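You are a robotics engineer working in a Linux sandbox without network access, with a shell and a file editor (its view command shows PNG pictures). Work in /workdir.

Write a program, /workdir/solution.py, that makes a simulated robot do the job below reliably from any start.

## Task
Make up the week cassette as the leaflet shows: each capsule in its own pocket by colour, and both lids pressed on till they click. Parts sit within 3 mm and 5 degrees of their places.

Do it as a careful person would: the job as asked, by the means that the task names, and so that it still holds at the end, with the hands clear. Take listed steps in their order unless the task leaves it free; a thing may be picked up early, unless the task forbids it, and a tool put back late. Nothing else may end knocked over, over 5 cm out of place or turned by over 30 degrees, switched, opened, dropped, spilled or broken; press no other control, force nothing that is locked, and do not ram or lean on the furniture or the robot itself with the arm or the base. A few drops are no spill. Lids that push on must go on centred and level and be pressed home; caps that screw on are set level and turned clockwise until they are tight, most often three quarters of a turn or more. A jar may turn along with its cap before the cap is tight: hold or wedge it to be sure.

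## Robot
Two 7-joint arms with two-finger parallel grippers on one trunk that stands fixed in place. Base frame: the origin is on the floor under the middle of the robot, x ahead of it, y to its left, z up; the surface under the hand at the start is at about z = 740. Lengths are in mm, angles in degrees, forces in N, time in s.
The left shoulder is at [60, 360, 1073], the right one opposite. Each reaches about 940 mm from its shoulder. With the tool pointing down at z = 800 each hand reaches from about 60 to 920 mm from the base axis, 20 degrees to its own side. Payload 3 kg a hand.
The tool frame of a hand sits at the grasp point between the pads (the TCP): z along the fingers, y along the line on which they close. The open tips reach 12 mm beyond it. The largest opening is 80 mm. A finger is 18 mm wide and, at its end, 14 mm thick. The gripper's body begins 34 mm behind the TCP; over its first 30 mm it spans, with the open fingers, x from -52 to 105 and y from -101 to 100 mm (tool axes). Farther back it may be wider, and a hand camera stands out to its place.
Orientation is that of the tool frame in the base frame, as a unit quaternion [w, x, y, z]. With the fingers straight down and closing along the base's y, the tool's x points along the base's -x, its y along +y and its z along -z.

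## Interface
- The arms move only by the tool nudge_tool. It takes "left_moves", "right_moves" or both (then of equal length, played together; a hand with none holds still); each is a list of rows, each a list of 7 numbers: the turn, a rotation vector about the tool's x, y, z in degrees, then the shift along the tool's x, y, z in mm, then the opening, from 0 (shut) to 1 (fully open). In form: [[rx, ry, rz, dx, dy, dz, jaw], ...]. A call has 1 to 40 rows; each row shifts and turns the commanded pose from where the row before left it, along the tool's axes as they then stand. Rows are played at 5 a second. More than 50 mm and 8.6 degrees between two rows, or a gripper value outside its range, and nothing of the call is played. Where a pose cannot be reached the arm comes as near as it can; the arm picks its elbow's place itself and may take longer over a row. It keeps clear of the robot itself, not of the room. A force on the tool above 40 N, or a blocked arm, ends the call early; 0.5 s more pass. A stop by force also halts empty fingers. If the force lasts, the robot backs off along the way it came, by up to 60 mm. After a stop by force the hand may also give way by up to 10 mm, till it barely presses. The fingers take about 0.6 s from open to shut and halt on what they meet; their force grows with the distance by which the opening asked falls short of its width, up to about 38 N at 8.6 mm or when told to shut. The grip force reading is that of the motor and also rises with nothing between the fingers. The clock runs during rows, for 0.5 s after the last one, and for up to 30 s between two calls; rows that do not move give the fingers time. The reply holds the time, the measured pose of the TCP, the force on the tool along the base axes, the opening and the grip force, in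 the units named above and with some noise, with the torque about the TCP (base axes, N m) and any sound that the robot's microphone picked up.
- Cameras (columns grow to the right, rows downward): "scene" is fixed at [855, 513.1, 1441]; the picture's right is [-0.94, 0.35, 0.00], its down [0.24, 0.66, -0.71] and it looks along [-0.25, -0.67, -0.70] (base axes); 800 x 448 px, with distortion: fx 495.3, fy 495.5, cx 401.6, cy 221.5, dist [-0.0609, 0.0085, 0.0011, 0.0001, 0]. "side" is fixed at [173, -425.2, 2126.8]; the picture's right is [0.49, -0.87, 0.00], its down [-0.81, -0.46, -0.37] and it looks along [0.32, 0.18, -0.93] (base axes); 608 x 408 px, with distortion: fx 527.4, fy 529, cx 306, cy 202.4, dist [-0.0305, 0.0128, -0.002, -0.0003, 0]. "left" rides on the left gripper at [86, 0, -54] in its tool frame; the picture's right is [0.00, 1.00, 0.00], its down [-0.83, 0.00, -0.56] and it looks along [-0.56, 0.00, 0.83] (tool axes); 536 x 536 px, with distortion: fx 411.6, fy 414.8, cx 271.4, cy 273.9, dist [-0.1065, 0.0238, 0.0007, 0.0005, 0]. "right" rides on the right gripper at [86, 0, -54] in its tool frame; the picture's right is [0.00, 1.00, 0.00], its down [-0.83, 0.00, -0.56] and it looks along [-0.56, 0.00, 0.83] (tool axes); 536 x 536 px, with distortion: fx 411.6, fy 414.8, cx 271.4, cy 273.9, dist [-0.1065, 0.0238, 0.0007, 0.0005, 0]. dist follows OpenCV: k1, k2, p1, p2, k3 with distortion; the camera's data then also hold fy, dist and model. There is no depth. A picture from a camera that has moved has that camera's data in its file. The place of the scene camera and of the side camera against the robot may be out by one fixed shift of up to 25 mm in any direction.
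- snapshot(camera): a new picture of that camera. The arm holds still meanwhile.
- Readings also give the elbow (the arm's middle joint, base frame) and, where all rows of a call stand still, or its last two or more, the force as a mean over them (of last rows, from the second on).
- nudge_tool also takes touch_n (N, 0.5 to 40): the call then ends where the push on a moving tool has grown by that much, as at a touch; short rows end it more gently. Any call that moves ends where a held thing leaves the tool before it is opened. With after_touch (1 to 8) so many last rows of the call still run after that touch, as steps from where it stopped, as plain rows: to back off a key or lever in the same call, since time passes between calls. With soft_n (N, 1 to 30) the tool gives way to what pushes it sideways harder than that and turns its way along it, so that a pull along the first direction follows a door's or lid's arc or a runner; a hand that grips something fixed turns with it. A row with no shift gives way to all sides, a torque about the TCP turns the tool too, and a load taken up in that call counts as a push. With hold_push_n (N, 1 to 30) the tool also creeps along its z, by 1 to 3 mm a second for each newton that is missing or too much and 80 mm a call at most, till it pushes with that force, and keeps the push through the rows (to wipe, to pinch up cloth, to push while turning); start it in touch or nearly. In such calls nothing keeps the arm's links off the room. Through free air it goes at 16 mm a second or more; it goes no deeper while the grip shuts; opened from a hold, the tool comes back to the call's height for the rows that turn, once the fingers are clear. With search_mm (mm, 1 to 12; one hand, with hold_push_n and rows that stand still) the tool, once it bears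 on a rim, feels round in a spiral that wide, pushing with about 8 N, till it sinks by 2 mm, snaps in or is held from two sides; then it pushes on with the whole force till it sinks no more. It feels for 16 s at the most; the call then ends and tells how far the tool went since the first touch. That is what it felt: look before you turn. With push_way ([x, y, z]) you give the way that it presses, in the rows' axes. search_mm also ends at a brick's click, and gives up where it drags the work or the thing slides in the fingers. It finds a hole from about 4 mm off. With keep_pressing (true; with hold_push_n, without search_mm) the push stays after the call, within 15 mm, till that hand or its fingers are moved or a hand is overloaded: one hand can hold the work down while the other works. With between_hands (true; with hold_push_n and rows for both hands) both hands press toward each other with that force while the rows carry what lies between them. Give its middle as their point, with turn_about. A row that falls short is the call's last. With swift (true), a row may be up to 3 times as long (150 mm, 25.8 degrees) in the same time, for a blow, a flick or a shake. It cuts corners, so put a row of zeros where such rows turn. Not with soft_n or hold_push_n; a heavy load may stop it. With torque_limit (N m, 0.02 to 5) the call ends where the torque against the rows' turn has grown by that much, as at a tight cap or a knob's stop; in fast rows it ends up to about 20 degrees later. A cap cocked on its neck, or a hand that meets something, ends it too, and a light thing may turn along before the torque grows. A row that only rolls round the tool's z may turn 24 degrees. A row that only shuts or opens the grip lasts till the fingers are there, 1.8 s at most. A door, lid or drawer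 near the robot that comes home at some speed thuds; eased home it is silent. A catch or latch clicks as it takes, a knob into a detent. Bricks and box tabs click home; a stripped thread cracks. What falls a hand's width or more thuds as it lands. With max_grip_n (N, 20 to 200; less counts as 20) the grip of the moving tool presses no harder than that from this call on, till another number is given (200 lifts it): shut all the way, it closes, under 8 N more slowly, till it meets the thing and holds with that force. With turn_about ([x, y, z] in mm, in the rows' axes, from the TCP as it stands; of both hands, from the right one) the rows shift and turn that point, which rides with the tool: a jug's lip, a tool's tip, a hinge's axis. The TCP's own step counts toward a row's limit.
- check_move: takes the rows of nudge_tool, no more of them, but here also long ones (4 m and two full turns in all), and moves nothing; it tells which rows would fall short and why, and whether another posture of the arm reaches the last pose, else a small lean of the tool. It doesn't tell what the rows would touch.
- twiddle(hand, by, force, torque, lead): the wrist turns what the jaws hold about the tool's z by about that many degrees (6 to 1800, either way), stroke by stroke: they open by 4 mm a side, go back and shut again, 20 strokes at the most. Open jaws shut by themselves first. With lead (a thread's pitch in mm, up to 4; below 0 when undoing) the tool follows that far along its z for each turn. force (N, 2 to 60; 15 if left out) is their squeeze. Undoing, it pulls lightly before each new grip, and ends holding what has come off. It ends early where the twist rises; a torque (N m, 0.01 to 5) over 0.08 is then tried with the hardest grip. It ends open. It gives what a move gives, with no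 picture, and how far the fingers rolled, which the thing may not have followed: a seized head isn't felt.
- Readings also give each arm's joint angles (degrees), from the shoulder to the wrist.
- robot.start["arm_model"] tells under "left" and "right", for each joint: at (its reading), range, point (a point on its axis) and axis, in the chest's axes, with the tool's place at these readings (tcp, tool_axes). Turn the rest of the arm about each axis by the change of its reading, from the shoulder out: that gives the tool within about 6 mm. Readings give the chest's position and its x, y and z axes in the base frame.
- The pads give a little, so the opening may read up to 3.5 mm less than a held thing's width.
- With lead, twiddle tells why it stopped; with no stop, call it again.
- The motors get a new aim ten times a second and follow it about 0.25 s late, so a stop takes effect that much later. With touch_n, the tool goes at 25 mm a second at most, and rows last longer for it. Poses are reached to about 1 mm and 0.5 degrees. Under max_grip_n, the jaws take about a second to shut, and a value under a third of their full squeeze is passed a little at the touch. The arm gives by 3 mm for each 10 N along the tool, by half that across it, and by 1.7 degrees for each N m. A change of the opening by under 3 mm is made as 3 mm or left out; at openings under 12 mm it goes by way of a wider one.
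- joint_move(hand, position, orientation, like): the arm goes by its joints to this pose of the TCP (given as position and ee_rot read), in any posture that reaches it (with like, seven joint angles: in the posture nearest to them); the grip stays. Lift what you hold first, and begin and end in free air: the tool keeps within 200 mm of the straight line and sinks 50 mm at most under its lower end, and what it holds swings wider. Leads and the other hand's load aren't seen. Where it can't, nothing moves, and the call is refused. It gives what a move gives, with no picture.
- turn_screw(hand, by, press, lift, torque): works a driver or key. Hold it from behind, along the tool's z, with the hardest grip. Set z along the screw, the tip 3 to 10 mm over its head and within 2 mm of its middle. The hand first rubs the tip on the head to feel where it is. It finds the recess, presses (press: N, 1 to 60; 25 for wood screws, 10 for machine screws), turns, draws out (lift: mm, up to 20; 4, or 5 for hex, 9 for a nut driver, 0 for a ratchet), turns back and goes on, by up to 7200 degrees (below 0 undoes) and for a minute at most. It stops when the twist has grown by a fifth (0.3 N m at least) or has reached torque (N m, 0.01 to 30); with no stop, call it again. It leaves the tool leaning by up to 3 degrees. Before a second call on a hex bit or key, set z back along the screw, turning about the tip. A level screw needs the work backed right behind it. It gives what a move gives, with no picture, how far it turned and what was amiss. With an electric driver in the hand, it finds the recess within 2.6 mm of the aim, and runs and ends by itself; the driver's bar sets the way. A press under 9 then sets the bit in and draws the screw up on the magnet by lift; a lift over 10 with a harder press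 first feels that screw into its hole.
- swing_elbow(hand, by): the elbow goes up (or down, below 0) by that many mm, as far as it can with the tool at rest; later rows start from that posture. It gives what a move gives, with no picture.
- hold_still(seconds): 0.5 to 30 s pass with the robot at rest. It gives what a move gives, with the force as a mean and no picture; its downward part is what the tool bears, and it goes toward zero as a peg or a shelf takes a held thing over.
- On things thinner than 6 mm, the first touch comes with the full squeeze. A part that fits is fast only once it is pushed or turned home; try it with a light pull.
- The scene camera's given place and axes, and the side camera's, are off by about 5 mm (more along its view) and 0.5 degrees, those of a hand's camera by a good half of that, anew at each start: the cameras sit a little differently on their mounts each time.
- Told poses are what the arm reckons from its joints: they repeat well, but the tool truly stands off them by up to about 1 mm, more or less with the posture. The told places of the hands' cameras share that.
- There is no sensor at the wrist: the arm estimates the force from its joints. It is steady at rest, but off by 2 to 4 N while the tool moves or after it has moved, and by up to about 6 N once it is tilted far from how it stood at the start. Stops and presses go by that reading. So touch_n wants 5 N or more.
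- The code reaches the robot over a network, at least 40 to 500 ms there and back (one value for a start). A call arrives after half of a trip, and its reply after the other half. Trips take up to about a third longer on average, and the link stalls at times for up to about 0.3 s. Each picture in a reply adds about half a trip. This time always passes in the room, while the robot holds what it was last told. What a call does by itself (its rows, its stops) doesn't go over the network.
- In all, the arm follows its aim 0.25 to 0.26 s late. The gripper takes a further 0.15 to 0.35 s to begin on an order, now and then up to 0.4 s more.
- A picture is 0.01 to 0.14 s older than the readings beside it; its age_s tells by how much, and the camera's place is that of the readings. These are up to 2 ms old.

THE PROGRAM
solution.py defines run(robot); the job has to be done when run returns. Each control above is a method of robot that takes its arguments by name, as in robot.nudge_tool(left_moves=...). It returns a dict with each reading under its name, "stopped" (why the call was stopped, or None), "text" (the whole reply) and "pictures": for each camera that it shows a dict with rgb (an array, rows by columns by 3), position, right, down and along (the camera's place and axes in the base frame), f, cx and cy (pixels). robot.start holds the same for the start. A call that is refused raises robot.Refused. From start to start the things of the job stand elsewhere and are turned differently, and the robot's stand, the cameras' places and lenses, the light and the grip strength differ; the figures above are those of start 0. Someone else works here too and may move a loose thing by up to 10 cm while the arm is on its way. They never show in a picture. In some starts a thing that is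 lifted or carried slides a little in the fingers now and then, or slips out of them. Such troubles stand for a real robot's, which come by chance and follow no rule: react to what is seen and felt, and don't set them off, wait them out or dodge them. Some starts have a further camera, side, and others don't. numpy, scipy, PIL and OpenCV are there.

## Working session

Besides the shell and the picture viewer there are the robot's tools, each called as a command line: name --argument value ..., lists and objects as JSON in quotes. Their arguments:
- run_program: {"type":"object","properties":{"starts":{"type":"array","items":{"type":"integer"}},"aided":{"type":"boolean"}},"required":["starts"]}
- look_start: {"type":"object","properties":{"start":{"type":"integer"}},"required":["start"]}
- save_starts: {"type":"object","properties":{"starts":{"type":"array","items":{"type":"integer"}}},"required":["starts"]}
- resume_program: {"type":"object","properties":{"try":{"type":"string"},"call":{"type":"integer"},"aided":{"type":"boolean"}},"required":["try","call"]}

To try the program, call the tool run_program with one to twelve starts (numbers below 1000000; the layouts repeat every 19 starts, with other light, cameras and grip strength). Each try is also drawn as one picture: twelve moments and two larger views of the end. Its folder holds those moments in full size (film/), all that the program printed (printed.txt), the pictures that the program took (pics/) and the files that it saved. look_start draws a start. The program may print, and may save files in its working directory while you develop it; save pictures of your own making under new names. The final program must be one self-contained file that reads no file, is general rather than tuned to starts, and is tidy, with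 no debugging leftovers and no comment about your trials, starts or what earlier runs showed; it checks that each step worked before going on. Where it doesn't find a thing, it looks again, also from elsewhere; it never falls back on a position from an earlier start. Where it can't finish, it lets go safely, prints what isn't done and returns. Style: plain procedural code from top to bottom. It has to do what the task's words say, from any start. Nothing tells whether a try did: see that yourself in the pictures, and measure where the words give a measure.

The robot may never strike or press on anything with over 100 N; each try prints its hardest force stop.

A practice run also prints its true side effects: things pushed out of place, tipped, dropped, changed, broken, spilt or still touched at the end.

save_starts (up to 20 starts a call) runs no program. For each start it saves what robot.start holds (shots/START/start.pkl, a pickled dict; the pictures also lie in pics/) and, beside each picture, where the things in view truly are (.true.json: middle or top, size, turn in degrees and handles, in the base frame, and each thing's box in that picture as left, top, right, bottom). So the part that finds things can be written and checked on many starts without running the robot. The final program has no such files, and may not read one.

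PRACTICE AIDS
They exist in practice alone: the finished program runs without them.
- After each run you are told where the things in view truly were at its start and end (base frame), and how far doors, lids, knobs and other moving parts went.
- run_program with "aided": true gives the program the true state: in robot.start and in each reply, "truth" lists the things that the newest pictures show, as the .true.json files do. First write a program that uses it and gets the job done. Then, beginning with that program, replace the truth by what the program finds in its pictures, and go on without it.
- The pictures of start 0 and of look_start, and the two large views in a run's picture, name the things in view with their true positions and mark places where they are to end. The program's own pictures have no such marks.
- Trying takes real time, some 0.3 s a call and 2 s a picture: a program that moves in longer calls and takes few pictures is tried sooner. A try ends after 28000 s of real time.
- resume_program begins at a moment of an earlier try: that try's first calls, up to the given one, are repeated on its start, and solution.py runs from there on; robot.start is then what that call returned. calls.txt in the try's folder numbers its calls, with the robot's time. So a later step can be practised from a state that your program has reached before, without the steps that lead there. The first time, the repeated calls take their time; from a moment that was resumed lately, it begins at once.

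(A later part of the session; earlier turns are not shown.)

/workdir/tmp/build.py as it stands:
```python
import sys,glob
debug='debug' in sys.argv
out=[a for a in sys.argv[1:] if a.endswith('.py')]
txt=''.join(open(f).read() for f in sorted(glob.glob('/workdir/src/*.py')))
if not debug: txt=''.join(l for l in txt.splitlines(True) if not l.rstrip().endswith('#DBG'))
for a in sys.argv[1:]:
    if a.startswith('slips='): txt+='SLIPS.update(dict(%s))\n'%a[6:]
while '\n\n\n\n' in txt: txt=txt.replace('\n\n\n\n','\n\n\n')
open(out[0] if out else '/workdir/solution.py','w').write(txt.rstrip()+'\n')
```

```bash
cd /workdir; python3 tmp/build.py; cp solution.py tmp/final_v16.py; cp -r src tmp/src_v16; python3 tmp/lint.py solution.py; diff tmp/final_v15.py solution.py
```

```text
unused top ['run']
unused in drawing_outline {'eye'}
unused in find_mount {'eye'}
UNDEFINED in park {'suppress'}
1867 lines; 0 over 120
1485c1485
<     Returns its cost, the hand's pose and the opening.
---
>     After a miss it favours other turns and keeps another margin.  Returns its cost, the hand's pose and the opening.
1488,1489c1488,1489
<     misses = [yaw_of(miss) for other, miss in work["misses"]
<               if other == hand and np.linalg.norm(miss[:2, 3] - centre[:2]) < 12]
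---
>     tries = [(other, yaw_of(miss)) for other, miss in work["misses"] if np.linalg.norm(miss[:2, 3] - centre[:2]) < 12]
>     misses = [yaw for other, yaw in tries if other == hand]
1510,1511c1510,1511
<     clearance = 0.6 - 0.4 * min(len(misses), 2)
<     depths = np.minimum((soles[..., 2] - ground_height(work, soles, capsule)).min(axis=2) - clearance, 3.8)
---
>     clearance, margin = 0.6 - 0.4 * min(len(misses), 2), 1.4 + len(tries) % 3
>     depths = np.minimum((soles[..., 2] - ground_height(work, soles, capsule, margin)).min(axis=2) - clearance, 3.8)
```

run_program --starts '[159,166,167,168,169,170,171,172,173,174,175,176]'

```text
start 159: the program ran to its end; ended at 953 s after 505 calls; force stops 0; side effects: none; picture: runs/066_start159/film.png
truly, at the start (base frame, mm): week cassette middle [676.0, -114.0, 747.0], turned 159.0 degrees; morning strip middle [450.0, -265.0, 749.0], turned 119.0 degrees; moringa capsule middle [603.0, 214.0, 749.0], turned 102.0 degrees; beetroot capsule middle [698.0, 224.0, 749.0], turned 11.0 degrees; moringa capsule middle [556.0, 179.0, 749.0], turned 114.0 degrees; beetroot capsule middle [715.0, 187.0, 749.0], turned 45.0 degrees; moringa capsule middle [606.0, 74.0, 749.0], turned 88.0 degrees; calcium capsule middle [757.0, 228.0, 749.0], turned -3.0 degrees; calcium capsule middle [785.0, 194.0, 749.0], turned -155.0 degrees; evening strip middle [649.0, -376.0, 753.0], turned -90.0 degrees; black seed capsule middle [643.0, 253.0, 749.0], turned 154.0 degrees; calcium capsule middle [754.0, 278.0, 749.0], turned 4.0 degrees; black seed capsule middle [638.0, 220.0, 749.0], turned -3.0 degrees; beetroot capsule middle [690.0, 311.0, 749.0], turned -166.0 degrees; black seed capsule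 middle [658.0, 152.0, 749.0], turned -41.0 degrees; moringa capsule middle [452.0, 305.0, 745.0], turned 158.0 degrees
truly, at the end (base frame, mm): week cassette middle [677.0, -114.0, 747.0], turned 159.0 degrees; morning strip middle [669.0, -144.0, 755.0], turned 159.0 degrees; moringa capsule middle [645.0, -134.0, 758.0], turned 69.0 degrees; beetroot capsule middle [665.0, -143.0, 758.0], turned -111.0 degrees; moringa capsule middle [647.0, -70.0, 758.0], turned 70.0 degrees; beetroot capsule middle [708.0, -158.0, 758.0], turned 70.0 degrees; moringa capsule middle [728.0, -166.0, 758.0], turned 69.0 degrees; calcium capsule middle [625.0, -126.0, 758.0], turned -111.0 degrees; calcium capsule middle [727.0, -103.0, 758.0], turned 69.0 degrees; evening strip middle [691.0, -88.0, 755.0], turned 159.0 degrees; black seed capsule middle [667.0, -79.0, 758.0], turned 70.0 degrees; calcium capsule middle [604.0, -118.0, 758.0], turned -112.0 degrees; black seed capsule middle [627.0, -63.0, 758.0], turned -111.0 degrees; beetroot capsule middle [687.0, -88.0, 758.0], turned 68.0 degrees; black seed capsule middle [708.0, -96.0, 758.0], turned -111.0 degrees; moringa capsule middle [687.0, -151.0, 758.0], turned 69.0 degrees
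The cassette is made up and both lids have clicked.

start 166: the program ran to its end; ended at 1209 s after 608 calls; force stops 0; side effects: none; picture: runs/066_start166/film.png
truly, at the start (base frame, mm): week cassette middle [753.0, -87.0, 747.0], turned 148.0 degrees; morning strip middle [457.0, -398.0, 749.0], turned -69.0 degrees; moringa capsule middle [531.0, 186.0, 745.0], turned -78.0 degrees; beetroot capsule middle [745.0, 200.0, 749.0], turned 7.0 degrees; moringa capsule middle [494.0, 78.0, 745.0], turned -130.0 degrees; beetroot capsule middle [783.0, 116.0, 749.0], turned -143.0 degrees; moringa capsule middle [625.0, 100.0, 749.0], turned 0.0 degrees; calcium capsule middle [825.0, 214.0, 749.0], turned 91.0 degrees; calcium capsule middle [805.0, 150.0, 749.0], turned 7.0 degrees; evening strip middle [689.0, -384.0, 753.0], turned -93.0 degrees; black seed capsule middle [690.0, 230.0, 749.0], turned -6.0 degrees; calcium capsule middle [805.0, 250.0, 749.0], turned 0.0 degrees; black seed capsule middle [685.0, 200.0, 749.0], turned -7.0 degrees; beetroot capsule middle [763.0, 289.0, 749.0], turned -23.0 degrees; black seed capsule middle [665.0, 167.0, 749.0], turned 98.0 degrees; moringa capsule middle [536.0, 252.0, 745.0], turned -117.0 degrees
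truly, at the end (base frame, mm): week cassette middle [753.0, -86.0, 747.0], turned 148.0 degrees; morning strip middle [741.0, -114.0, 755.0], turned 148.0 degrees; moringa capsule middle [794.0, -147.0, 758.0], turned -122.0 degrees; beetroot capsule middle [774.0, -135.0, 758.0], turned -123.0 degrees; moringa capsule middle [756.0, -122.0, 758.0], turned -124.0 degrees; beetroot capsule middle [736.0, -113.0, 758.0], turned -125.0 degrees; moringa capsule middle [718.0, -100.0, 758.0], turned 58.0 degrees; calcium capsule middle [806.0, -85.0, 758.0], turned 59.0 degrees; calcium capsule middle [682.0, -78.0, 758.0], turned -122.0 degrees; evening strip middle [772.0, -63.0, 755.0], turned 148.0 degrees; black seed capsule middle [712.0, -26.0, 758.0], turned -122.0 degrees; calcium capsule middle [701.0, -88.0, 758.0], turned -121.0 degrees; black seed capsule middle [751.0, -50.0, 758.0], turned -123.0 degrees; beetroot capsule middle [768.0, -62.0, 758.0], turned -122.0 degrees; black seed capsule middle [787.0, -73.0, 758.0], turned 58.0 degrees; moringa capsule middle [732.0, -37.0, 758.0], turned -122.0 degrees
The cassette is made up and both lids have clicked.

start 167: the program ran to its end; ended at 987 s after 525 calls; force stops 0; side effects: none; picture: runs/066_start167/film.png
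truly, at the start (base frame, mm): week cassette middle [695.0, -74.0, 747.0], turned -34.0 degrees; morning strip middle [598.0, -330.0, 753.0], turned -97.0 degrees; moringa capsule middle [607.0, 222.0, 749.0], turned -126.0 degrees; beetroot capsule middle [760.0, 219.0, 749.0], turned 6.0 degrees; moringa capsule middle [604.0, 137.0, 749.0], turned -30.0 degrees; beetroot capsule middle [759.0, 169.0, 749.0], turned 6.0 degrees; moringa capsule middle [551.0, 101.0, 745.0], turned 127.0 degrees; calcium capsule middle [820.0, 218.0, 749.0], turned -8.0 degrees; calcium capsule middle [811.0, 141.0, 749.0], turned -100.0 degrees; evening strip middle [666.0, -339.0, 753.0], turned -97.0 degrees; black seed capsule middle [701.0, 270.0, 749.0], turned -8.0 degrees; calcium capsule middle [831.0, 257.0, 749.0], turned 36.0 degrees; black seed capsule middle [700.0, 220.0, 749.0], turned -8.0 degrees; beetroot capsule middle [754.0, 246.0, 749.0], turned -168.0 degrees; black seed capsule middle [699.0, 170.0, 749.0], turned -8.0 degrees; moringa capsule middle [553.0, 235.0, 745.0], turned -63.0 degrees
truly, at the end (base frame, mm): week cassette middle [696.0, -73.0, 747.0], turned -34.0 degrees; morning strip middle [709.0, -46.0, 755.0], turned -34.0 degrees; moringa capsule middle [713.0, -123.0, 758.0], turned 56.0 degrees; beetroot capsule middle [678.0, -96.0, 758.0], turned -124.0 degrees; moringa capsule middle [731.0, -58.0, 758.0], turned -124.0 degrees; beetroot capsule middle [677.0, -23.0, 758.0], turned -125.0 degrees; moringa capsule middle [658.0, -10.0, 758.0], turned 55.0 degrees; calcium capsule middle [749.0, -72.0, 758.0], turned -124.0 degrees; calcium capsule middle [641.0, -73.0, 758.0], turned -125.0 degrees; evening strip middle [675.0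, -96.0, 755.0], turned -34.0 degrees; black seed capsule middle [624.0, -61.0, 758.0], turned -125.0 degrees; calcium capsule middle [767.0, -86.0, 758.0], turned -126.0 degrees; black seed capsule middle [660.0, -86.0, 758.0], turned -124.0 degrees; beetroot capsule middle [712.0, -47.0, 758.0], turned 56.0 degrees; black seed capsule middle [696.0, -109.0, 758.0], turned -124.0 degrees; moringa capsule middle [695.0, -35.0, 758.0], turned -125.0 degrees
The cassette is made up and both lids have clicked.

start 168: the program ran to its end; ended at 798 s after 486 calls; force stops 0; side effects: none; picture: runs/066_start168/film.png
truly, at the start (base frame, mm): week cassette middle [643.0, -121.0, 747.0], turned 83.0 degrees; morning strip middle [438.0, -298.0, 749.0], turned 115.0 degrees; moringa capsule middle [552.0, 220.0, 749.0], turned 80.0 degrees; beetroot capsule middle [690.0, 182.0, 749.0], turned -74.0 degrees; moringa capsule middle [470.0, 65.0, 745.0], turned 30.0 degrees; beetroot capsule middle [712.0, 129.0, 749.0], turned -33.0 degrees; moringa capsule middle [509.0, 65.0, 745.0], turned 91.0 degrees; calcium capsule middle [766.0, 191.0, 749.0], turned -9.0 degrees; calcium capsule middle [766.0, 108.0, 749.0], turned 68.0 degrees; evening strip middle [631.0, -371.0, 753.0], turned -90.0 degrees; black seed capsule middle [648.0, 245.0, 749.0], turned -9.0 degrees; calcium capsule middle [759.0, 258.0, 749.0], turned 154.0 degrees; black seed capsule middle [646.0, 195.0, 749.0], turned -9.0 degrees; beetroot capsule middle [687.0, 232.0, 749.0], turned -22.0 degrees; black seed capsule middle [644.0, 145.0, 749.0], turned -9.0 degrees; moringa capsule middle [466.0, 166.0, 745.0], turned -49.0 degrees
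truly, at the end (base frame, mm): week cassette middle [640.0, -121.0, 747.0], turned 82.0 degrees; morning strip middle [610.0, -121.0, 755.0], turned 82.0 degrees; moringa capsule middle [613.0, -96.0, 758.0], turned 172.0 degrees; beetroot capsule middle [603.0, -160.0, 758.0], turned -6.0 degrees; moringa capsule middle [606.0, -139.0, 758.0], turned 173.0 degrees; beetroot capsule middle [611.0, -116.0, 758.0], turned -8.0 degrees; moringa capsule middle [675.0, -80.0, 758.0], turned 172.0 degrees; calcium capsule middle [619.0, -51.0, 758.0], turned -7.0 degrees; calcium capsule middle [664.0, -167.0, 758.0], turned -8.0 degrees; evening strip middle [669.0, -128.0, 755.0], turned 82.0 degrees; black seed capsule middle [666.0, -145.0, 758.0], turned -8.0 degrees; calcium capsule middle [617.0, -73.0, 758.0], turned 169.0 degrees; black seed capsule middle [671.0, -102.0, 758.0], turned -8.0 degrees; beetroot capsule middle [671.0, -124.0, 758.0], turned -7.0 degrees; black seed capsule middle [680.0, -60.0, 758.0], turned -8.0 degrees; moringa capsule middle [602.0, -183.0, 758.0], turned 172.0 degrees
The cassette is made up and both lids have clicked.

start 169: the program ran to its end; ended at 1104 s after 590 calls; force stops 0; side effects: none; picture: runs/066_start169/film.png
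truly, at the start (base frame, mm): week cassette middle [708.0, -141.0, 747.0], turned -179.0 degrees; morning strip middle [510.0, -500.0, 749.0], turned 101.0 degrees; moringa capsule middle [603.0, 177.0, 749.0], turned 97.0 degrees; beetroot capsule middle [742.0, 164.0, 749.0], turned 4.0 degrees; moringa capsule middle [476.0, 78.0, 745.0], turned -145.0 degrees; beetroot capsule middle [739.0, 133.0, 749.0], turned 9.0 degrees; moringa capsule middle [595.0, 48.0, 749.0], turned -55.0 degrees; calcium capsule middle [802.0, 161.0, 749.0], turned -10.0 degrees; calcium capsule middle [799.0, 111.0, 749.0], turned 4.0 degrees; evening strip middle [692.0, -416.0, 753.0], turned -93.0 degrees; black seed capsule middle [665.0, 260.0, 749.0], turned 18.0 degrees; calcium capsule middle [804.0, 211.0, 749.0], turned -3.0 degrees; black seed capsule middle [682.0, 167.0, 749.0], turned -10.0 degrees; beetroot capsule middle [722.0, 234.0, 749.0], turned -58.0 degrees; black seed capsule middle [680.0, 117.0, 749.0], turned -10.0 degrees; moringa capsule middle [565.0, 267.0, 746.0], turned -145.0 degrees
truly, at the end (base frame, mm): week cassette middle [708.0, -140.0, 747.0], turned -178.0 degrees; morning strip middle [713.0, -169.0, 755.0], turned -178.0 degrees; moringa capsule middle [775.0, -168.0, 758.0], turned 92.0 degrees; beetroot capsule middle [710.0, -170.0, 758.0], turned -88.0 degrees; moringa capsule middle [731.0, -170.0, 758.0], turned -88.0 degrees; beetroot capsule middle [708.0, -109.0, 758.0], turned -88.0 degrees; moringa capsule middle [687.0, -170.0, 758.0], turned -88.0 degrees; calcium capsule middle [642.0, -170.0, 758.0], turned -88.0 degrees; calcium capsule middle [751.0, -108.0, 758.0], turned -88.0 degrees; evening strip middle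 [710.0, -110.0, 755.0], turned -178.0 degrees; black seed capsule middle [640.0, -111.0, 758.0], turned -88.0 degrees; calcium capsule middle [666.0, -170.0, 758.0], turned -86.0 degrees; black seed capsule middle [685.0, -111.0, 758.0], turned -86.0 degrees; beetroot capsule middle [754.0, -169.0, 758.0], turned -88.0 degrees; black seed capsule middle [728.0, -111.0, 758.0], turned -88.0 degrees; moringa capsule middle [664.0, -112.0, 758.0], turned 92.0 degrees
The cassette is made up and both lids have clicked.

start 170: the program ran to its end; ended at 989 s after 523 calls; force stops 0; side effects: none; picture: runs/066_start170/film.png
truly, at the start (base frame, mm): week cassette middle [652.0, -243.0, 747.0], turned 148.0 degrees; morning strip middle [488.0, -477.0, 749.0], turned 94.0 degrees; moringa capsule middle [520.0, 116.0, 745.0], turned 81.0 degrees; beetroot capsule middle [750.0, 76.0, 749.0], turned 78.0 degrees; moringa capsule middle [625.0, 50.0, 749.0], turned 0.0 degrees; beetroot capsule middle [756.0, 26.0, 749.0], turned -158.0 degrees; moringa capsule middle [537.0, 7.0, 745.0], turned -146.0 degrees; calcium capsule middle [805.0, 100.0, 749.0], turned -7.0 degrees; calcium capsule middle [812.0, 19.0, 749.0], turned -55.0 degrees; evening strip middle [681.0, -508.0, 753.0], turned -89.0 degrees; black seed capsule middle [685.0, 150.0, 749.0], turned -7.0 degrees; calcium capsule middle [822.0, 159.0, 749.0], turned -176.0 degrees; black seed capsule middle [685.0, 100.0, 749.0], turned -7.0 degrees; beetroot capsule middle [722.0, 156.0, 749.0], turned -76.0 degrees; black seed capsule middle [667.0, 31.0, 749.0], turned -165.0 degrees; moringa capsule middle [652.0, 133.0, 749.0], turned 99.0 degrees
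truly, at the end (base frame, mm): week cassette middle [651.0, -242.0, 747.0], turned 149.0 degrees; morning strip middle [640.0, -270.0, 755.0], turned 149.0 degrees; moringa capsule middle [693.0, -303.0, 758.0], turned 60.0 degrees; beetroot capsule middle [637.0, -268.0, 758.0], turned 58.0 degrees; moringa capsule middle [618.0, -258.0, 758.0], turned 59.0 degrees; beetroot capsule middle [676.0, -290.0, 758.0], turned -121.0 degrees; moringa capsule middle [656.0, -280.0, 758.0], turned -121.0 degrees; calcium capsule middle [599.0, -247.0, 758.0], turned -121.0 degrees; calcium capsule middle [705.0, -238.0, 758.0], turned 59.0 degrees; evening strip middle [670.0, -218.0, 755.0], turned 149.0 degrees; black seed capsule middle [610.0, -182.0, 758.0], turned -122.0 degrees; calcium capsule middle [580.0, -233.0, 758.0], turned 62.0 degrees; black seed capsule middle [649.0, -205.0, 758.0], turned 60.0 degrees; beetroot capsule middle [667.0, -214.0, 758.0], turned -122.0 degrees; black seed capsule middle [686.0, -228.0, 758.0], turned -121.0 degrees; moringa capsule middle [629.0, -194.0, 758.0], turned 59.0 degrees
The cassette is made up and both lids have clicked.

start 171: the program ran to its end; ended at 1084 s after 636 calls; force stops 0; side effects: none; picture: runs/066_start171/film.png
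truly, at the start (base frame, mm): week cassette middle [664.0, -187.0, 747.0], turned -128.0 degrees; morning strip middle [565.0, -492.0, 753.0], turned -83.0 degrees; moringa capsule middle [553.0, 101.0, 749.0], turned 134.0 degrees; beetroot capsule middle [709.0, 103.0, 749.0], turned 7.0 degrees; moringa capsule middle [426.0, -61.0, 745.0], turned 52.0 degrees; beetroot capsule middle [709.0, 37.0, 749.0], turned 118.0 degrees; moringa capsule middle [516.0, -32.0, 745.0], turned -88.0 degrees; calcium capsule middle [769.0, 102.0, 749.0], turned -7.0 degrees; calcium capsule middle [762.0, 9.0, 749.0], turned 123.0 degrees; evening strip middle [633.0, -484.0, 753.0], turned -83.0 degrees; black seed capsule middle [628.0, 186.0, 749.0], turned 77.0 degrees; calcium capsule middle [746.0, 199.0, 749.0], turned 0.0 degrees; black seed capsule middle [649.0, 103.0, 749.0], turned -7.0 degrees; beetroot capsule middle [710.0, 153.0, 749.0], turned -7.0 degrees; black seed capsule middle [652.0, 35.0, 749.0], turned 5.0 degrees; moringa capsule middle [584.0, 173.0, 749.0], turned 109.0 degrees
truly, at the end (base frame, mm): week cassette middle [666.0, -186.0, 747.0], turned -127.0 degrees; morning strip middle [693.0, -201.0, 755.0], turned -127.0 degrees; moringa capsule middle [679.0, -222.0, 758.0], turned 143.0 degrees; beetroot capsule middle [693.0, -204.0, 758.0], turned 143.0 degrees; moringa capsule middle [703.0, -187.0, 758.0], turned 143.0 degrees; beetroot capsule middle [718.0, -170.0, 758.0], turned 143.0 degrees; moringa capsule middle [614.0, -204.0, 758.0], turned -37.0 degrees; calcium capsule middle [651.0, -258.0, 758.0], turned -38.0 degrees; calcium capsule middle [665.0, -239.0, 758.0], turned 144.0 degrees; evening strip middle [644.0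, -165.0, 755.0], turned -127.0 degrees; black seed capsule middle [656.0, -150.0, 758.0], turned 143.0 degrees; calcium capsule middle [669.0, -132.0, 758.0], turned -39.0 degrees; black seed capsule middle [601.0, -220.0, 758.0], turned -31.0 degrees; beetroot capsule middle [640.0, -168.0, 758.0], turned -38.0 degrees; black seed capsule middle [627.0, -186.0, 758.0], turned 143.0 degrees; moringa capsule middle [731.0, -150.0, 758.0], turned 143.0 degrees
The cassette is made up and both lids have clicked.

start 172: the program ran to its end; ended at 1188 s after 580 calls; force stops 0; side effects: none; picture: runs/066_start172/film.png
truly, at the start (base frame, mm): week cassette middle [618.0, -96.0, 747.0], turned 158.0 degrees; morning strip middle [423.0, -302.0, 749.0], turned -106.0 degrees; moringa capsule middle [578.0, 199.0, 749.0], turned 128.0 degrees; beetroot capsule middle [700.0, 222.0, 749.0], turned 10.0 degrees; moringa capsule middle [576.0, 145.0, 749.0], turned 6.0 degrees; beetroot capsule middle [702.0, 172.0, 749.0], turned 10.0 degrees; moringa capsule middle [480.0, 160.0, 745.0], turned 169.0 degrees; calcium capsule middle [760.0, 225.0, 749.0], turned -4.0 degrees; calcium capsule middle [768.0, 153.0, 749.0], turned 46.0 degrees; evening strip middle [640.0, -367.0, 753.0], turned -88.0 degrees; black seed capsule middle [638.0, 269.0, 749.0], turned -4.0 degrees; calcium capsule middle [722.0, 312.0, 749.0], turned 172.0 degrees; black seed capsule middle [652.0, 221.0, 749.0], turned 113.0 degrees; beetroot capsule middle [698.0, 272.0, 749.0], turned -4.0 degrees; black seed capsule middle [642.0, 170.0, 749.0], turned -4.0 degrees; moringa capsule middle [402.0, 120.0, 745.0], turned -68.0 degrees
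truly, at the end (base frame, mm): week cassette middle [617.0, -95.0, 747.0], turned 158.0 degrees; morning strip middle [609.0, -125.0, 755.0], turned 158.0 degrees; moringa capsule middle [626.0, -133.0, 758.0], turned 68.0 degrees; beetroot capsule middle [605.0, -123.0, 758.0], turned -112.0 degrees; moringa capsule middle [588.0, -51.0, 758.0], turned -112.0 degrees; beetroot capsule middle [628.0, -68.0, 758.0], turned -114.0 degrees; moringa capsule middle [584.0, -117.0, 758.0], turned 68.0 degrees; calcium capsule middle [564.0, -106.0, 758.0], turned -112.0 degrees; calcium capsule middle [543.0, -99.0, 758.0], turned -113.0 degrees; evening strip middle [632.0, -69.0, 755.0], turned 157.0 degrees; black seed capsule middle [650.0, -76.0, 758.0], turned -113.0 degrees; calcium capsule middle [669.0, -85.0, 758.0], turned 68.0 degrees; black seed capsule middle [689.0, -93.0, 758.0], turned 67.0 degrees; beetroot capsule middle [647.0, -140.0, 758.0], turned -114.0 degrees; black seed capsule middle [609.0, -58.0, 758.0], turned -112.0 degrees; moringa capsule middle [666.0, -150.0, 758.0], turned -114.0 degrees
The cassette is made up and both lids have clicked.

start 173: the program ran to its end; ended at 815 s after 458 calls; force stops 0; side effects: none; picture: runs/066_start173/film.png
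truly, at the start (base frame, mm): week cassette middle [681.0, -155.0, 747.0], turned -66.0 degrees; morning strip middle [429.0, -335.0, 749.0], turned 106.0 degrees; moringa capsule middle [476.0, 53.0, 745.0], turned 43.0 degrees; beetroot capsule middle [687.0, 172.0, 749.0], turned 12.0 degrees; moringa capsule middle [586.0, 115.0, 749.0], turned -21.0 degrees; beetroot capsule middle [705.0, 109.0, 749.0], turned 104.0 degrees; moringa capsule middle [606.0, 46.0, 749.0], turned -77.0 degrees; calcium capsule middle [747.0, 177.0, 749.0], turned -2.0 degrees; calcium capsule middle [768.0, 109.0, 749.0], turned -179.0 degrees; evening strip middle [631.0, -421.0, 753.0], turned -90.0 degrees; black seed capsule middle [623.0, 216.0, 749.0], turned -2.0 degrees; calcium capsule middle [718.0, 262.0, 749.0], turned 94.0 degrees; black seed capsule middle [639.0, 166.0, 749.0], turned -105.0 degrees; beetroot capsule middle [683.0, 222.0, 749.0], turned -2.0 degrees; black seed capsule middle [632.0, 117.0, 749.0], turned -2.0 degrees; moringa capsule middle [556.0, 177.0, 749.0], turned -173.0 degrees
truly, at the end (base frame, mm): week cassette middle [681.0, -157.0, 747.0], turned -65.0 degrees; morning strip middle [707.0, -140.0, 755.0], turned -65.0 degrees; moringa capsule middle [699.0, -123.0, 758.0], turned 26.0 degrees; beetroot capsule middle [654.0, -171.0, 758.0], turned -155.0 degrees; moringa capsule middle [717.0, -164.0, 758.0], turned -154.0 degrees; beetroot capsule middle [691.0, -103.0, 758.0], turned 26.0 degrees; moringa capsule middle [680.0, -84.0, 758.0], turned -155.0 degrees; calcium capsule middle [635.0, -130.0, 758.0], turned -156.0 degrees; calcium capsule middle [727.0, -184.0, 758.0], turned -154.0 degrees; evening strip middle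 [653.0, -166.0, 755.0], turned -65.0 degrees; black seed capsule middle [681.0, -230.0, 758.0], turned 25.0 degrees; calcium capsule middle [737.0, -203.0, 758.0], turned 27.0 degrees; black seed capsule middle [646.0, -150.0, 758.0], turned -157.0 degrees; beetroot capsule middle [707.0, -144.0, 758.0], turned -154.0 degrees; black seed capsule middle [663.0, -190.0, 758.0], turned 24.0 degrees; moringa capsule middle [671.0, -210.0, 758.0], turned -155.0 degrees
The cassette is made up and both lids have clicked.

start 174: the program ran to its end; ended at 833 s after 472 calls; force stops 0; side effects: none; picture: runs/066_start174/film.png
truly, at the start (base frame, mm): week cassette middle [643.0, -177.0, 747.0], turned -100.0 degrees; morning strip middle [441.0, -377.0, 749.0], turned 88.0 degrees; moringa capsule middle [580.0, 119.0, 749.0], turned 0.0 degrees; beetroot capsule middle [700.0, 120.0, 749.0], turned 7.0 degrees; moringa capsule middle [486.0, 113.0, 745.0], turned -13.0 degrees; beetroot capsule middle [724.0, 69.0, 749.0], turned -59.0 degrees; moringa capsule middle [500.0, 13.0, 745.0], turned 49.0 degrees; calcium capsule middle [760.0, 120.0, 749.0], turned -7.0 degrees; calcium capsule middle [760.0, 70.0, 749.0], turned 7.0 degrees; evening strip middle [636.0, -501.0, 753.0], turned -92.0 degrees; black seed capsule middle [639.0, 169.0, 749.0], turned -7.0 degrees; calcium capsule middle [744.0, 176.0, 749.0], turned 156.0 degrees; black seed capsule middle [640.0, 119.0, 749.0], turned -7.0 degrees; beetroot capsule middle [683.0, 151.0, 749.0], turned -159.0 degrees; black seed capsule middle [655.0, 86.0, 749.0], turned 133.0 degrees; moringa capsule middle [602.0, 199.0, 749.0], turned -97.0 degrees
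truly, at the end (base frame, mm): week cassette middle [644.0, -176.0, 747.0], turned -100.0 degrees; morning strip middle [674.0, -178.0, 755.0], turned -99.0 degrees; moringa capsule middle [670.0, -204.0, 758.0], turned -10.0 degrees; beetroot capsule middle [673.0, -182.0, 758.0], turned -10.0 degrees; moringa capsule middle [676.0, -160.0, 758.0], turned 170.0 degrees; beetroot capsule middle [680.0, -138.0, 758.0], turned 170.0 degrees; moringa capsule middle [683.0, -117.0, 758.0], turned -10.0 degrees; calcium capsule middle [623.0, -129.0, 758.0], turned -9.0 degrees; calcium capsule middle [666.0, -226.0, 758.0], turned -9.0 degrees; evening strip middle [615.0, -168.0, 755.0], turned -99.0 degrees; black seed capsule middle [611.0, -194.0, 758.0], turned -12.0 degrees; calcium capsule middle [661.0, -247.0, 758.0], turned -9.0 degrees; black seed capsule middle [604.0, -237.0, 758.0], turned 172.0 degrees; beetroot capsule middle [613.0, -171.0, 758.0], turned 170.0 degrees; black seed capsule middle [618.0, -149.0, 758.0], turned 170.0 degrees; moringa capsule middle [606.0, -215.0, 758.0], turned -11.0 degrees
The cassette is made up and both lids have clicked.

start 175: the program ran to its end; ended at 851 s after 501 calls; force stops 0; side effects: none; picture: runs/066_start175/film.png
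truly, at the start (base frame, mm): week cassette middle [656.0, -113.0, 747.0], turned 163.0 degrees; morning strip middle [561.0, -366.0, 753.0], turned -92.0 degrees; moringa capsule middle [456.0, 232.0, 745.0], turned 48.0 degrees; beetroot capsule middle [707.0, 206.0, 749.0], turned 7.0 degrees; moringa capsule middle [500.0, 144.0, 745.0], turned 148.0 degrees; beetroot capsule middle [706.0, 156.0, 749.0], turned 7.0 degrees; moringa capsule middle [498.0, 67.0, 745.0], turned -4.0 degrees; calcium capsule middle [785.0, 202.0, 749.0], turned 31.0 degrees; calcium capsule middle [773.0, 118.0, 749.0], turned -45.0 degrees; evening strip middle [629.0, -368.0, 753.0], turned -92.0 degrees; black seed capsule middle [647.0, 290.0, 749.0], turned 56.0 degrees; calcium capsule middle [739.0, 292.0, 749.0], turned -86.0 degrees; black seed capsule middle [669.0, 194.0, 749.0], turned 133.0 degrees; beetroot capsule middle [707.0, 256.0, 749.0], turned -7.0 degrees; black seed capsule middle [646.0, 156.0, 749.0], turned -7.0 degrees; moringa capsule middle [497.0, 284.0, 745.0], turned 59.0 degrees
truly, at the end (base frame, mm): week cassette middle [657.0, -113.0, 747.0], turned 163.0 degrees; morning strip middle [652.0, -143.0, 755.0], turned 162.0 degrees; moringa capsule middle [710.0, -163.0, 758.0], turned 73.0 degrees; beetroot capsule middle [649.0, -141.0, 758.0], turned -107.0 degrees; moringa capsule middle [670.0, -147.0, 758.0], turned 72.0 degrees; beetroot capsule middle [665.0, -83.0, 758.0], turned -107.0 degrees; moringa capsule middle [623.0, -72.0, 758.0], turned -108.0 degrees; calcium capsule middle [585.0, -120.0, 758.0], turned -108.0 degrees; calcium capsule middle [709.0, -97.0, 758.0], turned -107.0 degrees; evening strip middle [670.0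, -86.0, 755.0], turned 163.0 degrees; black seed capsule middle [602.0, -64.0, 758.0], turned 73.0 degrees; calcium capsule middle [607.0, -129.0, 758.0], turned -108.0 degrees; black seed capsule middle [729.0, -104.0, 758.0], turned 71.0 degrees; beetroot capsule middle [691.0, -154.0, 758.0], turned -107.0 degrees; black seed capsule middle [644.0, -78.0, 758.0], turned -107.0 degrees; moringa capsule middle [628.0, -137.0, 758.0], turned 72.0 degrees
The cassette is made up and both lids have clicked.

start 176: the program ran to its end; ended at 872 s after 469 calls; force stops 0; side effects: none; picture: runs/066_start176/film.png
truly, at the start (base frame, mm): week cassette middle [693.0, -38.0, 747.0], turned 2.0 degrees; morning strip middle [615.0, -303.0, 753.0], turned -86.0 degrees; moringa capsule middle [557.0, 247.0, 745.0], turned -18.0 degrees; beetroot capsule middle [728.0, 273.0, 749.0], turned 166.0 degrees; moringa capsule middle [593.0, 186.0, 749.0], turned 27.0 degrees; beetroot capsule middle [745.0, 200.0, 749.0], turned 7.0 degrees; moringa capsule middle [531.0, 115.0, 745.0], turned 26.0 degrees; calcium capsule middle [805.0, 250.0, 749.0], turned -7.0 degrees; calcium capsule middle [792.0, 224.0, 749.0], turned 16.0 degrees; evening strip middle [683.0, -298.0, 753.0], turned -86.0 degrees; black seed capsule middle [679.0, 333.0, 749.0], turned 123.0 degrees; calcium capsule middle [762.0, 345.0, 749.0], turned -156.0 degrees; black seed capsule middle [685.0, 250.0, 749.0], turned -7.0 degrees; beetroot capsule middle [745.0, 300.0, 749.0], turned -7.0 degrees; black seed capsule middle [685.0, 200.0, 749.0], turned -7.0 degrees; moringa capsule middle [490.0, 198.0, 745.0], turned -138.0 degrees
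truly, at the end (base frame, mm): week cassette middle [694.0, -37.0, 747.0], turned 2.0 degrees; morning strip middle [689.0, -7.0, 755.0], turned 2.0 degrees; moringa capsule middle [672.0, -6.0, 758.0], turned -87.0 degrees; beetroot capsule middle [694.0, -8.0, 758.0], turned 93.0 degrees; moringa capsule middle [738.0, -66.0, 758.0], turned 92.0 degrees; beetroot capsule middle [650.0, -9.0, 758.0], turned -88.0 degrees; moringa capsule middle [715.0, -6.0, 758.0], turned 91.0 degrees; calcium capsule middle [758.0, -3.0, 758.0], turned -88.0 degrees; calcium capsule middle [737.0, -4.0, 758.0], turned -87.0 degrees; evening strip middle [691.0, -68.0, 755.0], turned 2.0 degrees; black seed capsule middle [717.0, -65.0, 758.0], turned 92.0 degrees; calcium capsule middle [652.0, -68.0, 758.0], turned 92.0 degrees; black seed capsule middle [630.0, -71.0, 758.0], turned -88.0 degrees; beetroot capsule middle [695.0, -67.0, 758.0], turned -87.0 degrees; black seed capsule middle [673.0, -68.0, 758.0], turned -87.0 degrees; moringa capsule middle [628.0, -10.0, 758.0], turned -88.0 degrees
The cassette is made up and both lids have clicked.
```

```bash
cd /workdir && cat > tmp/end066.txt <<'EOF'
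159 677 -114 159 669 -144 159 691 -88 159 645 -134 69 665 -143 -111 647 -70 70 708 -158 70 728 -166 69 625 -126 -111 727 -103 69 667 -79 70 604 -118 -112 627 -63 -111 687 -88 68 708 -96 -111 687 -151 69
166 753 -86 148 741 -114 148 772 -63 148 794 -147 -122 774 -135 -123 756 -122 -124 736 -113 -125 718 -100 58 806 -85 59 682 -78 -122 712 -26 -122 701 -88 -121 751 -50 -123 768 -62 -122 787 -73 58 732 -37 -122
167 696 -73 -34 709 -46 -34 675 -96 -34 713 -123 56 678 -96 -124 731 -58 -124 677 -23 -125 658 -10 55 749 -72 -124 641 -73 -125 624 -61 -125 767 -86 -126 660 -86 -124 712 -47 56 696 -109 -124 695 -35 -125
168 640 -121 82 610 -121 82 669 -128 82 613 -96 172 603 -160 -6 606 -139 173 611 -116 -8 675 -80 172 619 -51 -7 664 -167 -8 666 -145 -8 617 -73 169 671 -102 -8 671 -124 -7 680 -60 -8 602 -183 172
169 708 -140 -178 713 -169 -178 710 -110 -178 775 -168 92 710 -170 -88 731 -170 -88 708 -109 -88 687 -170 -88 642 -170 -88 751 -108 -88 640 -111 -88 666 -170 -86 685 -111 -86 754 -169 -88 728 -111 -88 664 -112 92
170 651 -242 149 640 -270 149 670 -218 149 693 -303 60 637 -268 58 618 -258 59 676 -290 -121 656 -280 -121 599 -247 -121 705 -238 59 610 -182 -122 580 -233 62 649 -205 60 667 -214 -122 686 -228 -121 629 -194 59
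171 666 -186 -127 693 -201 -127 644 -165 -127 679 -222 143 693 -204 143 703 -187 143 718 -170 143 614 -204 -37 651 -258 -38 665 -239 144 656 -150 143 669 -132 -39 601 -220 -31 640 -168 -38 627 -186 143 731 -150 143
172 617 -95 158 609 -125 158 632 -69 157 626 -133 68 605 -123 -112 588 -51 -112 628 -68 -114 584 -117 68 564 -106 -112 543 -99 -113 650 -76 -113 669 -85 68 689 -93 67 647 -140 -114 609 -58 -112 666 -150 -114
173 681 -157 -65 707 -140 -65 653 -166 -65 699 -123 26 654 -171 -155 717 -164 -154 691 -103 26 680 -84 -155 635 -130 -156 727 -184 -154 681 -230 25 737 -203 27 646 -150 -157 707 -144 -154 663 -190 24 671 -210 -155
174 644 -176 -100 674 -178 -99 615 -168 -99 670 -204 -10 673 -182 -10 676 -160 170 680 -138 170 683 -117 -10 623 -129 -9 666 -226 -9 611 -194 -12 661 -247 -9 604 -237 172 613 -171 170 618 -149 170 606 -215 -11
175 657 -113 163 652 -143 162 670 -86 163 710 -163 73 649 -141 -107 670 -147 72 665 -83 -107 623 -72 -108 585 -120 -108 709 -97 -107 602 -64 73 607 -129 -108 729 -104 71 691 -154 -107 644 -78 -107 628 -137 72
176 694 -37 2 689 -7 2 691 -68 2 672 -6 -87 694 -8 93 738 -66 92 650 -9 -88 715 -6 91 758 -3 -88 737 -4 -87 717 -65 92 652 -68 92 630 -71 -88 695 -67 -87 673 -68 -87 628 -10 -88
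EOF
python3 tmp/jd.py < tmp/end066.txt; cmp solution.py tmp/final_v16.py && echo same; cat tmp/rs2.py; cat tmp/jd.py
```

```text
159 strips 1.1 mm 0 deg | capsules worst 2.2 (to strip 1.7) mm, 1 deg max |dx| 1.3 |dy| 2.1 wrong [] pockets 13
166 strips 0.7 mm 0 deg | capsules worst 1.9 (to strip 2.0) mm, 3 deg max |dx| 1.5 |dy| 1.9 wrong [] pockets 13
167 strips 1.0 mm 0 deg | capsules worst 2.8 (to strip 2.6) mm, 2 deg max |dx| 2.1 |dy| 2.0 wrong [] pockets 13
168 strips 1.1 mm 0 deg | capsules worst 2.3 (to strip 1.8) mm, 3 deg max |dx| 1.9 |dy| 1.9 wrong [] pockets 13
169 strips 1.0 mm 0 deg | capsules worst 2.5 (to strip 2.3) mm, 2 deg max |dx| 1.1 |dy| 2.3 wrong [] pockets 13
170 strips 1.0 mm 0 deg | capsules worst 2.8 (to strip 2.0) mm, 3 deg max |dx| 2.2 |dy| 2.2 wrong [] pockets 13
171 strips 0.6 mm 0 deg | capsules worst 3.0 (to strip 2.4) mm, 6 deg max |dx| 1.9 |dy| 2.4 wrong [] pockets 13
172 strips 0.8 mm 1 deg | capsules worst 2.8 (to strip 2.0) mm, 2 deg max |dx| 1.5 |dy| 2.8 wrong [] pockets 13
173 strips 0.9 mm 0 deg | capsules worst 2.0 (to strip 2.3) mm, 2 deg max |dx| 1.3 |dy| 1.9 wrong [] pockets 13
174 strips 1.2 mm 1 deg | capsules worst 2.2 (to strip 2.1) mm, 2 deg max |dx| 1.5 |dy| 1.8 wrong [] pockets 13
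175 strips 0.7 mm 1 deg | capsules worst 2.4 (to strip 2.2) mm, 2 deg max |dx| 1.3 |dy| 2.3 wrong [] pockets 13
176 strips 0.9 mm 0 deg | capsules worst 2.1 (to strip 2.1) mm, 1 deg max |dx| 1.1 |dy| 1.7 wrong [] pockets 13
same
import glob,json,numpy as np
for n in range(154,166):
    d='/workdir/runs/065_start%d/'%n
    P=[(int(f.split('/')[-1][:3]),f.split('_')[-1][:-5],json.load(open(f))['position']) for f in sorted(glob.glob(d+'pics/*.json')) if not f.split('/')[-1].startswith('000')]
    S=[l.split() for l in open(d+'calls.txt') if 'snapshot' in l]
    groups=[]
    for i,p in enumerate(P):
        if p[2][2]>930:
            if groups and i-groups[-1][-1]<=1: groups[-1].append(i)
            else: groups.append([i])
    print(n,[(P[g[0]][0],len(g),'call '+S[g[0]][0],S[g[0]][1]+'s') for g in groups if len(g)>=3], 'end',S[-1][1])
import sys,numpy as np
# line: start | cassette x y yaw | morning x y yaw | evening x y yaw | 13 x (x y yaw) in the listed order
ORDER='GRGRGWWKWKRKG'; PLAN={1:'GRGRGWW',-1:'KWKRKGK'}
def w(a,p): return (a+p/2)%p-p/2
for l in sys.stdin:
    if not l.strip(): continue
    v=np.array(l.replace('|',' ').split(),float); n=int(v[0]); v=v[1:].reshape(-1,3); c=v[0]; assert len(v)==16,(n,len(v))
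    def loc(p,o,yaw): a=np.radians(yaw); return np.array([[np.cos(a),np.sin(a)],[-np.sin(a),np.cos(a)]])@(p[:2]-o[:2])
    s=[(loc(v[i],c,c[2])-(-4,y),w(v[i,2]-c[2],360)) for i,y in ((1,30),(2,-30))]
    D=[];S=[];bad=[];seen=set()
    for k,t in zip(ORDER,v[3:]):
        p=loc(t,c,c[2]); r=int(np.sign(p[1])); i=int(round(p[0]/22))+3; d=p-(22*(i-3),30*r); seen.add((r,i))
        st=v[1 if r>0 else 2]; ds=loc(t,st,st[2])-(22*(i-3)+4,0)
        if PLAN[r][i]!=k: bad.append((k,r,i))
        D.append((np.hypot(*d),np.hypot(*ds),*d)); S.append(abs(w(t[2]-c[2]-90,180)))
    D=np.array(D)
    print(n,'strips %.1f mm %d deg'%(max(np.hypot(*a) for a,b in s),max(abs(b) for a,b in s)),'| capsules worst %.1f (to strip %.1f) mm, %d deg'%(D[:,0].max(),D[:,1].max(),max(S)),'max |dx| %.1f |dy| %.1f'%tuple(np.abs(D[:,2:]).max(0)),'wrong',bad,'pockets',len(seen))
```

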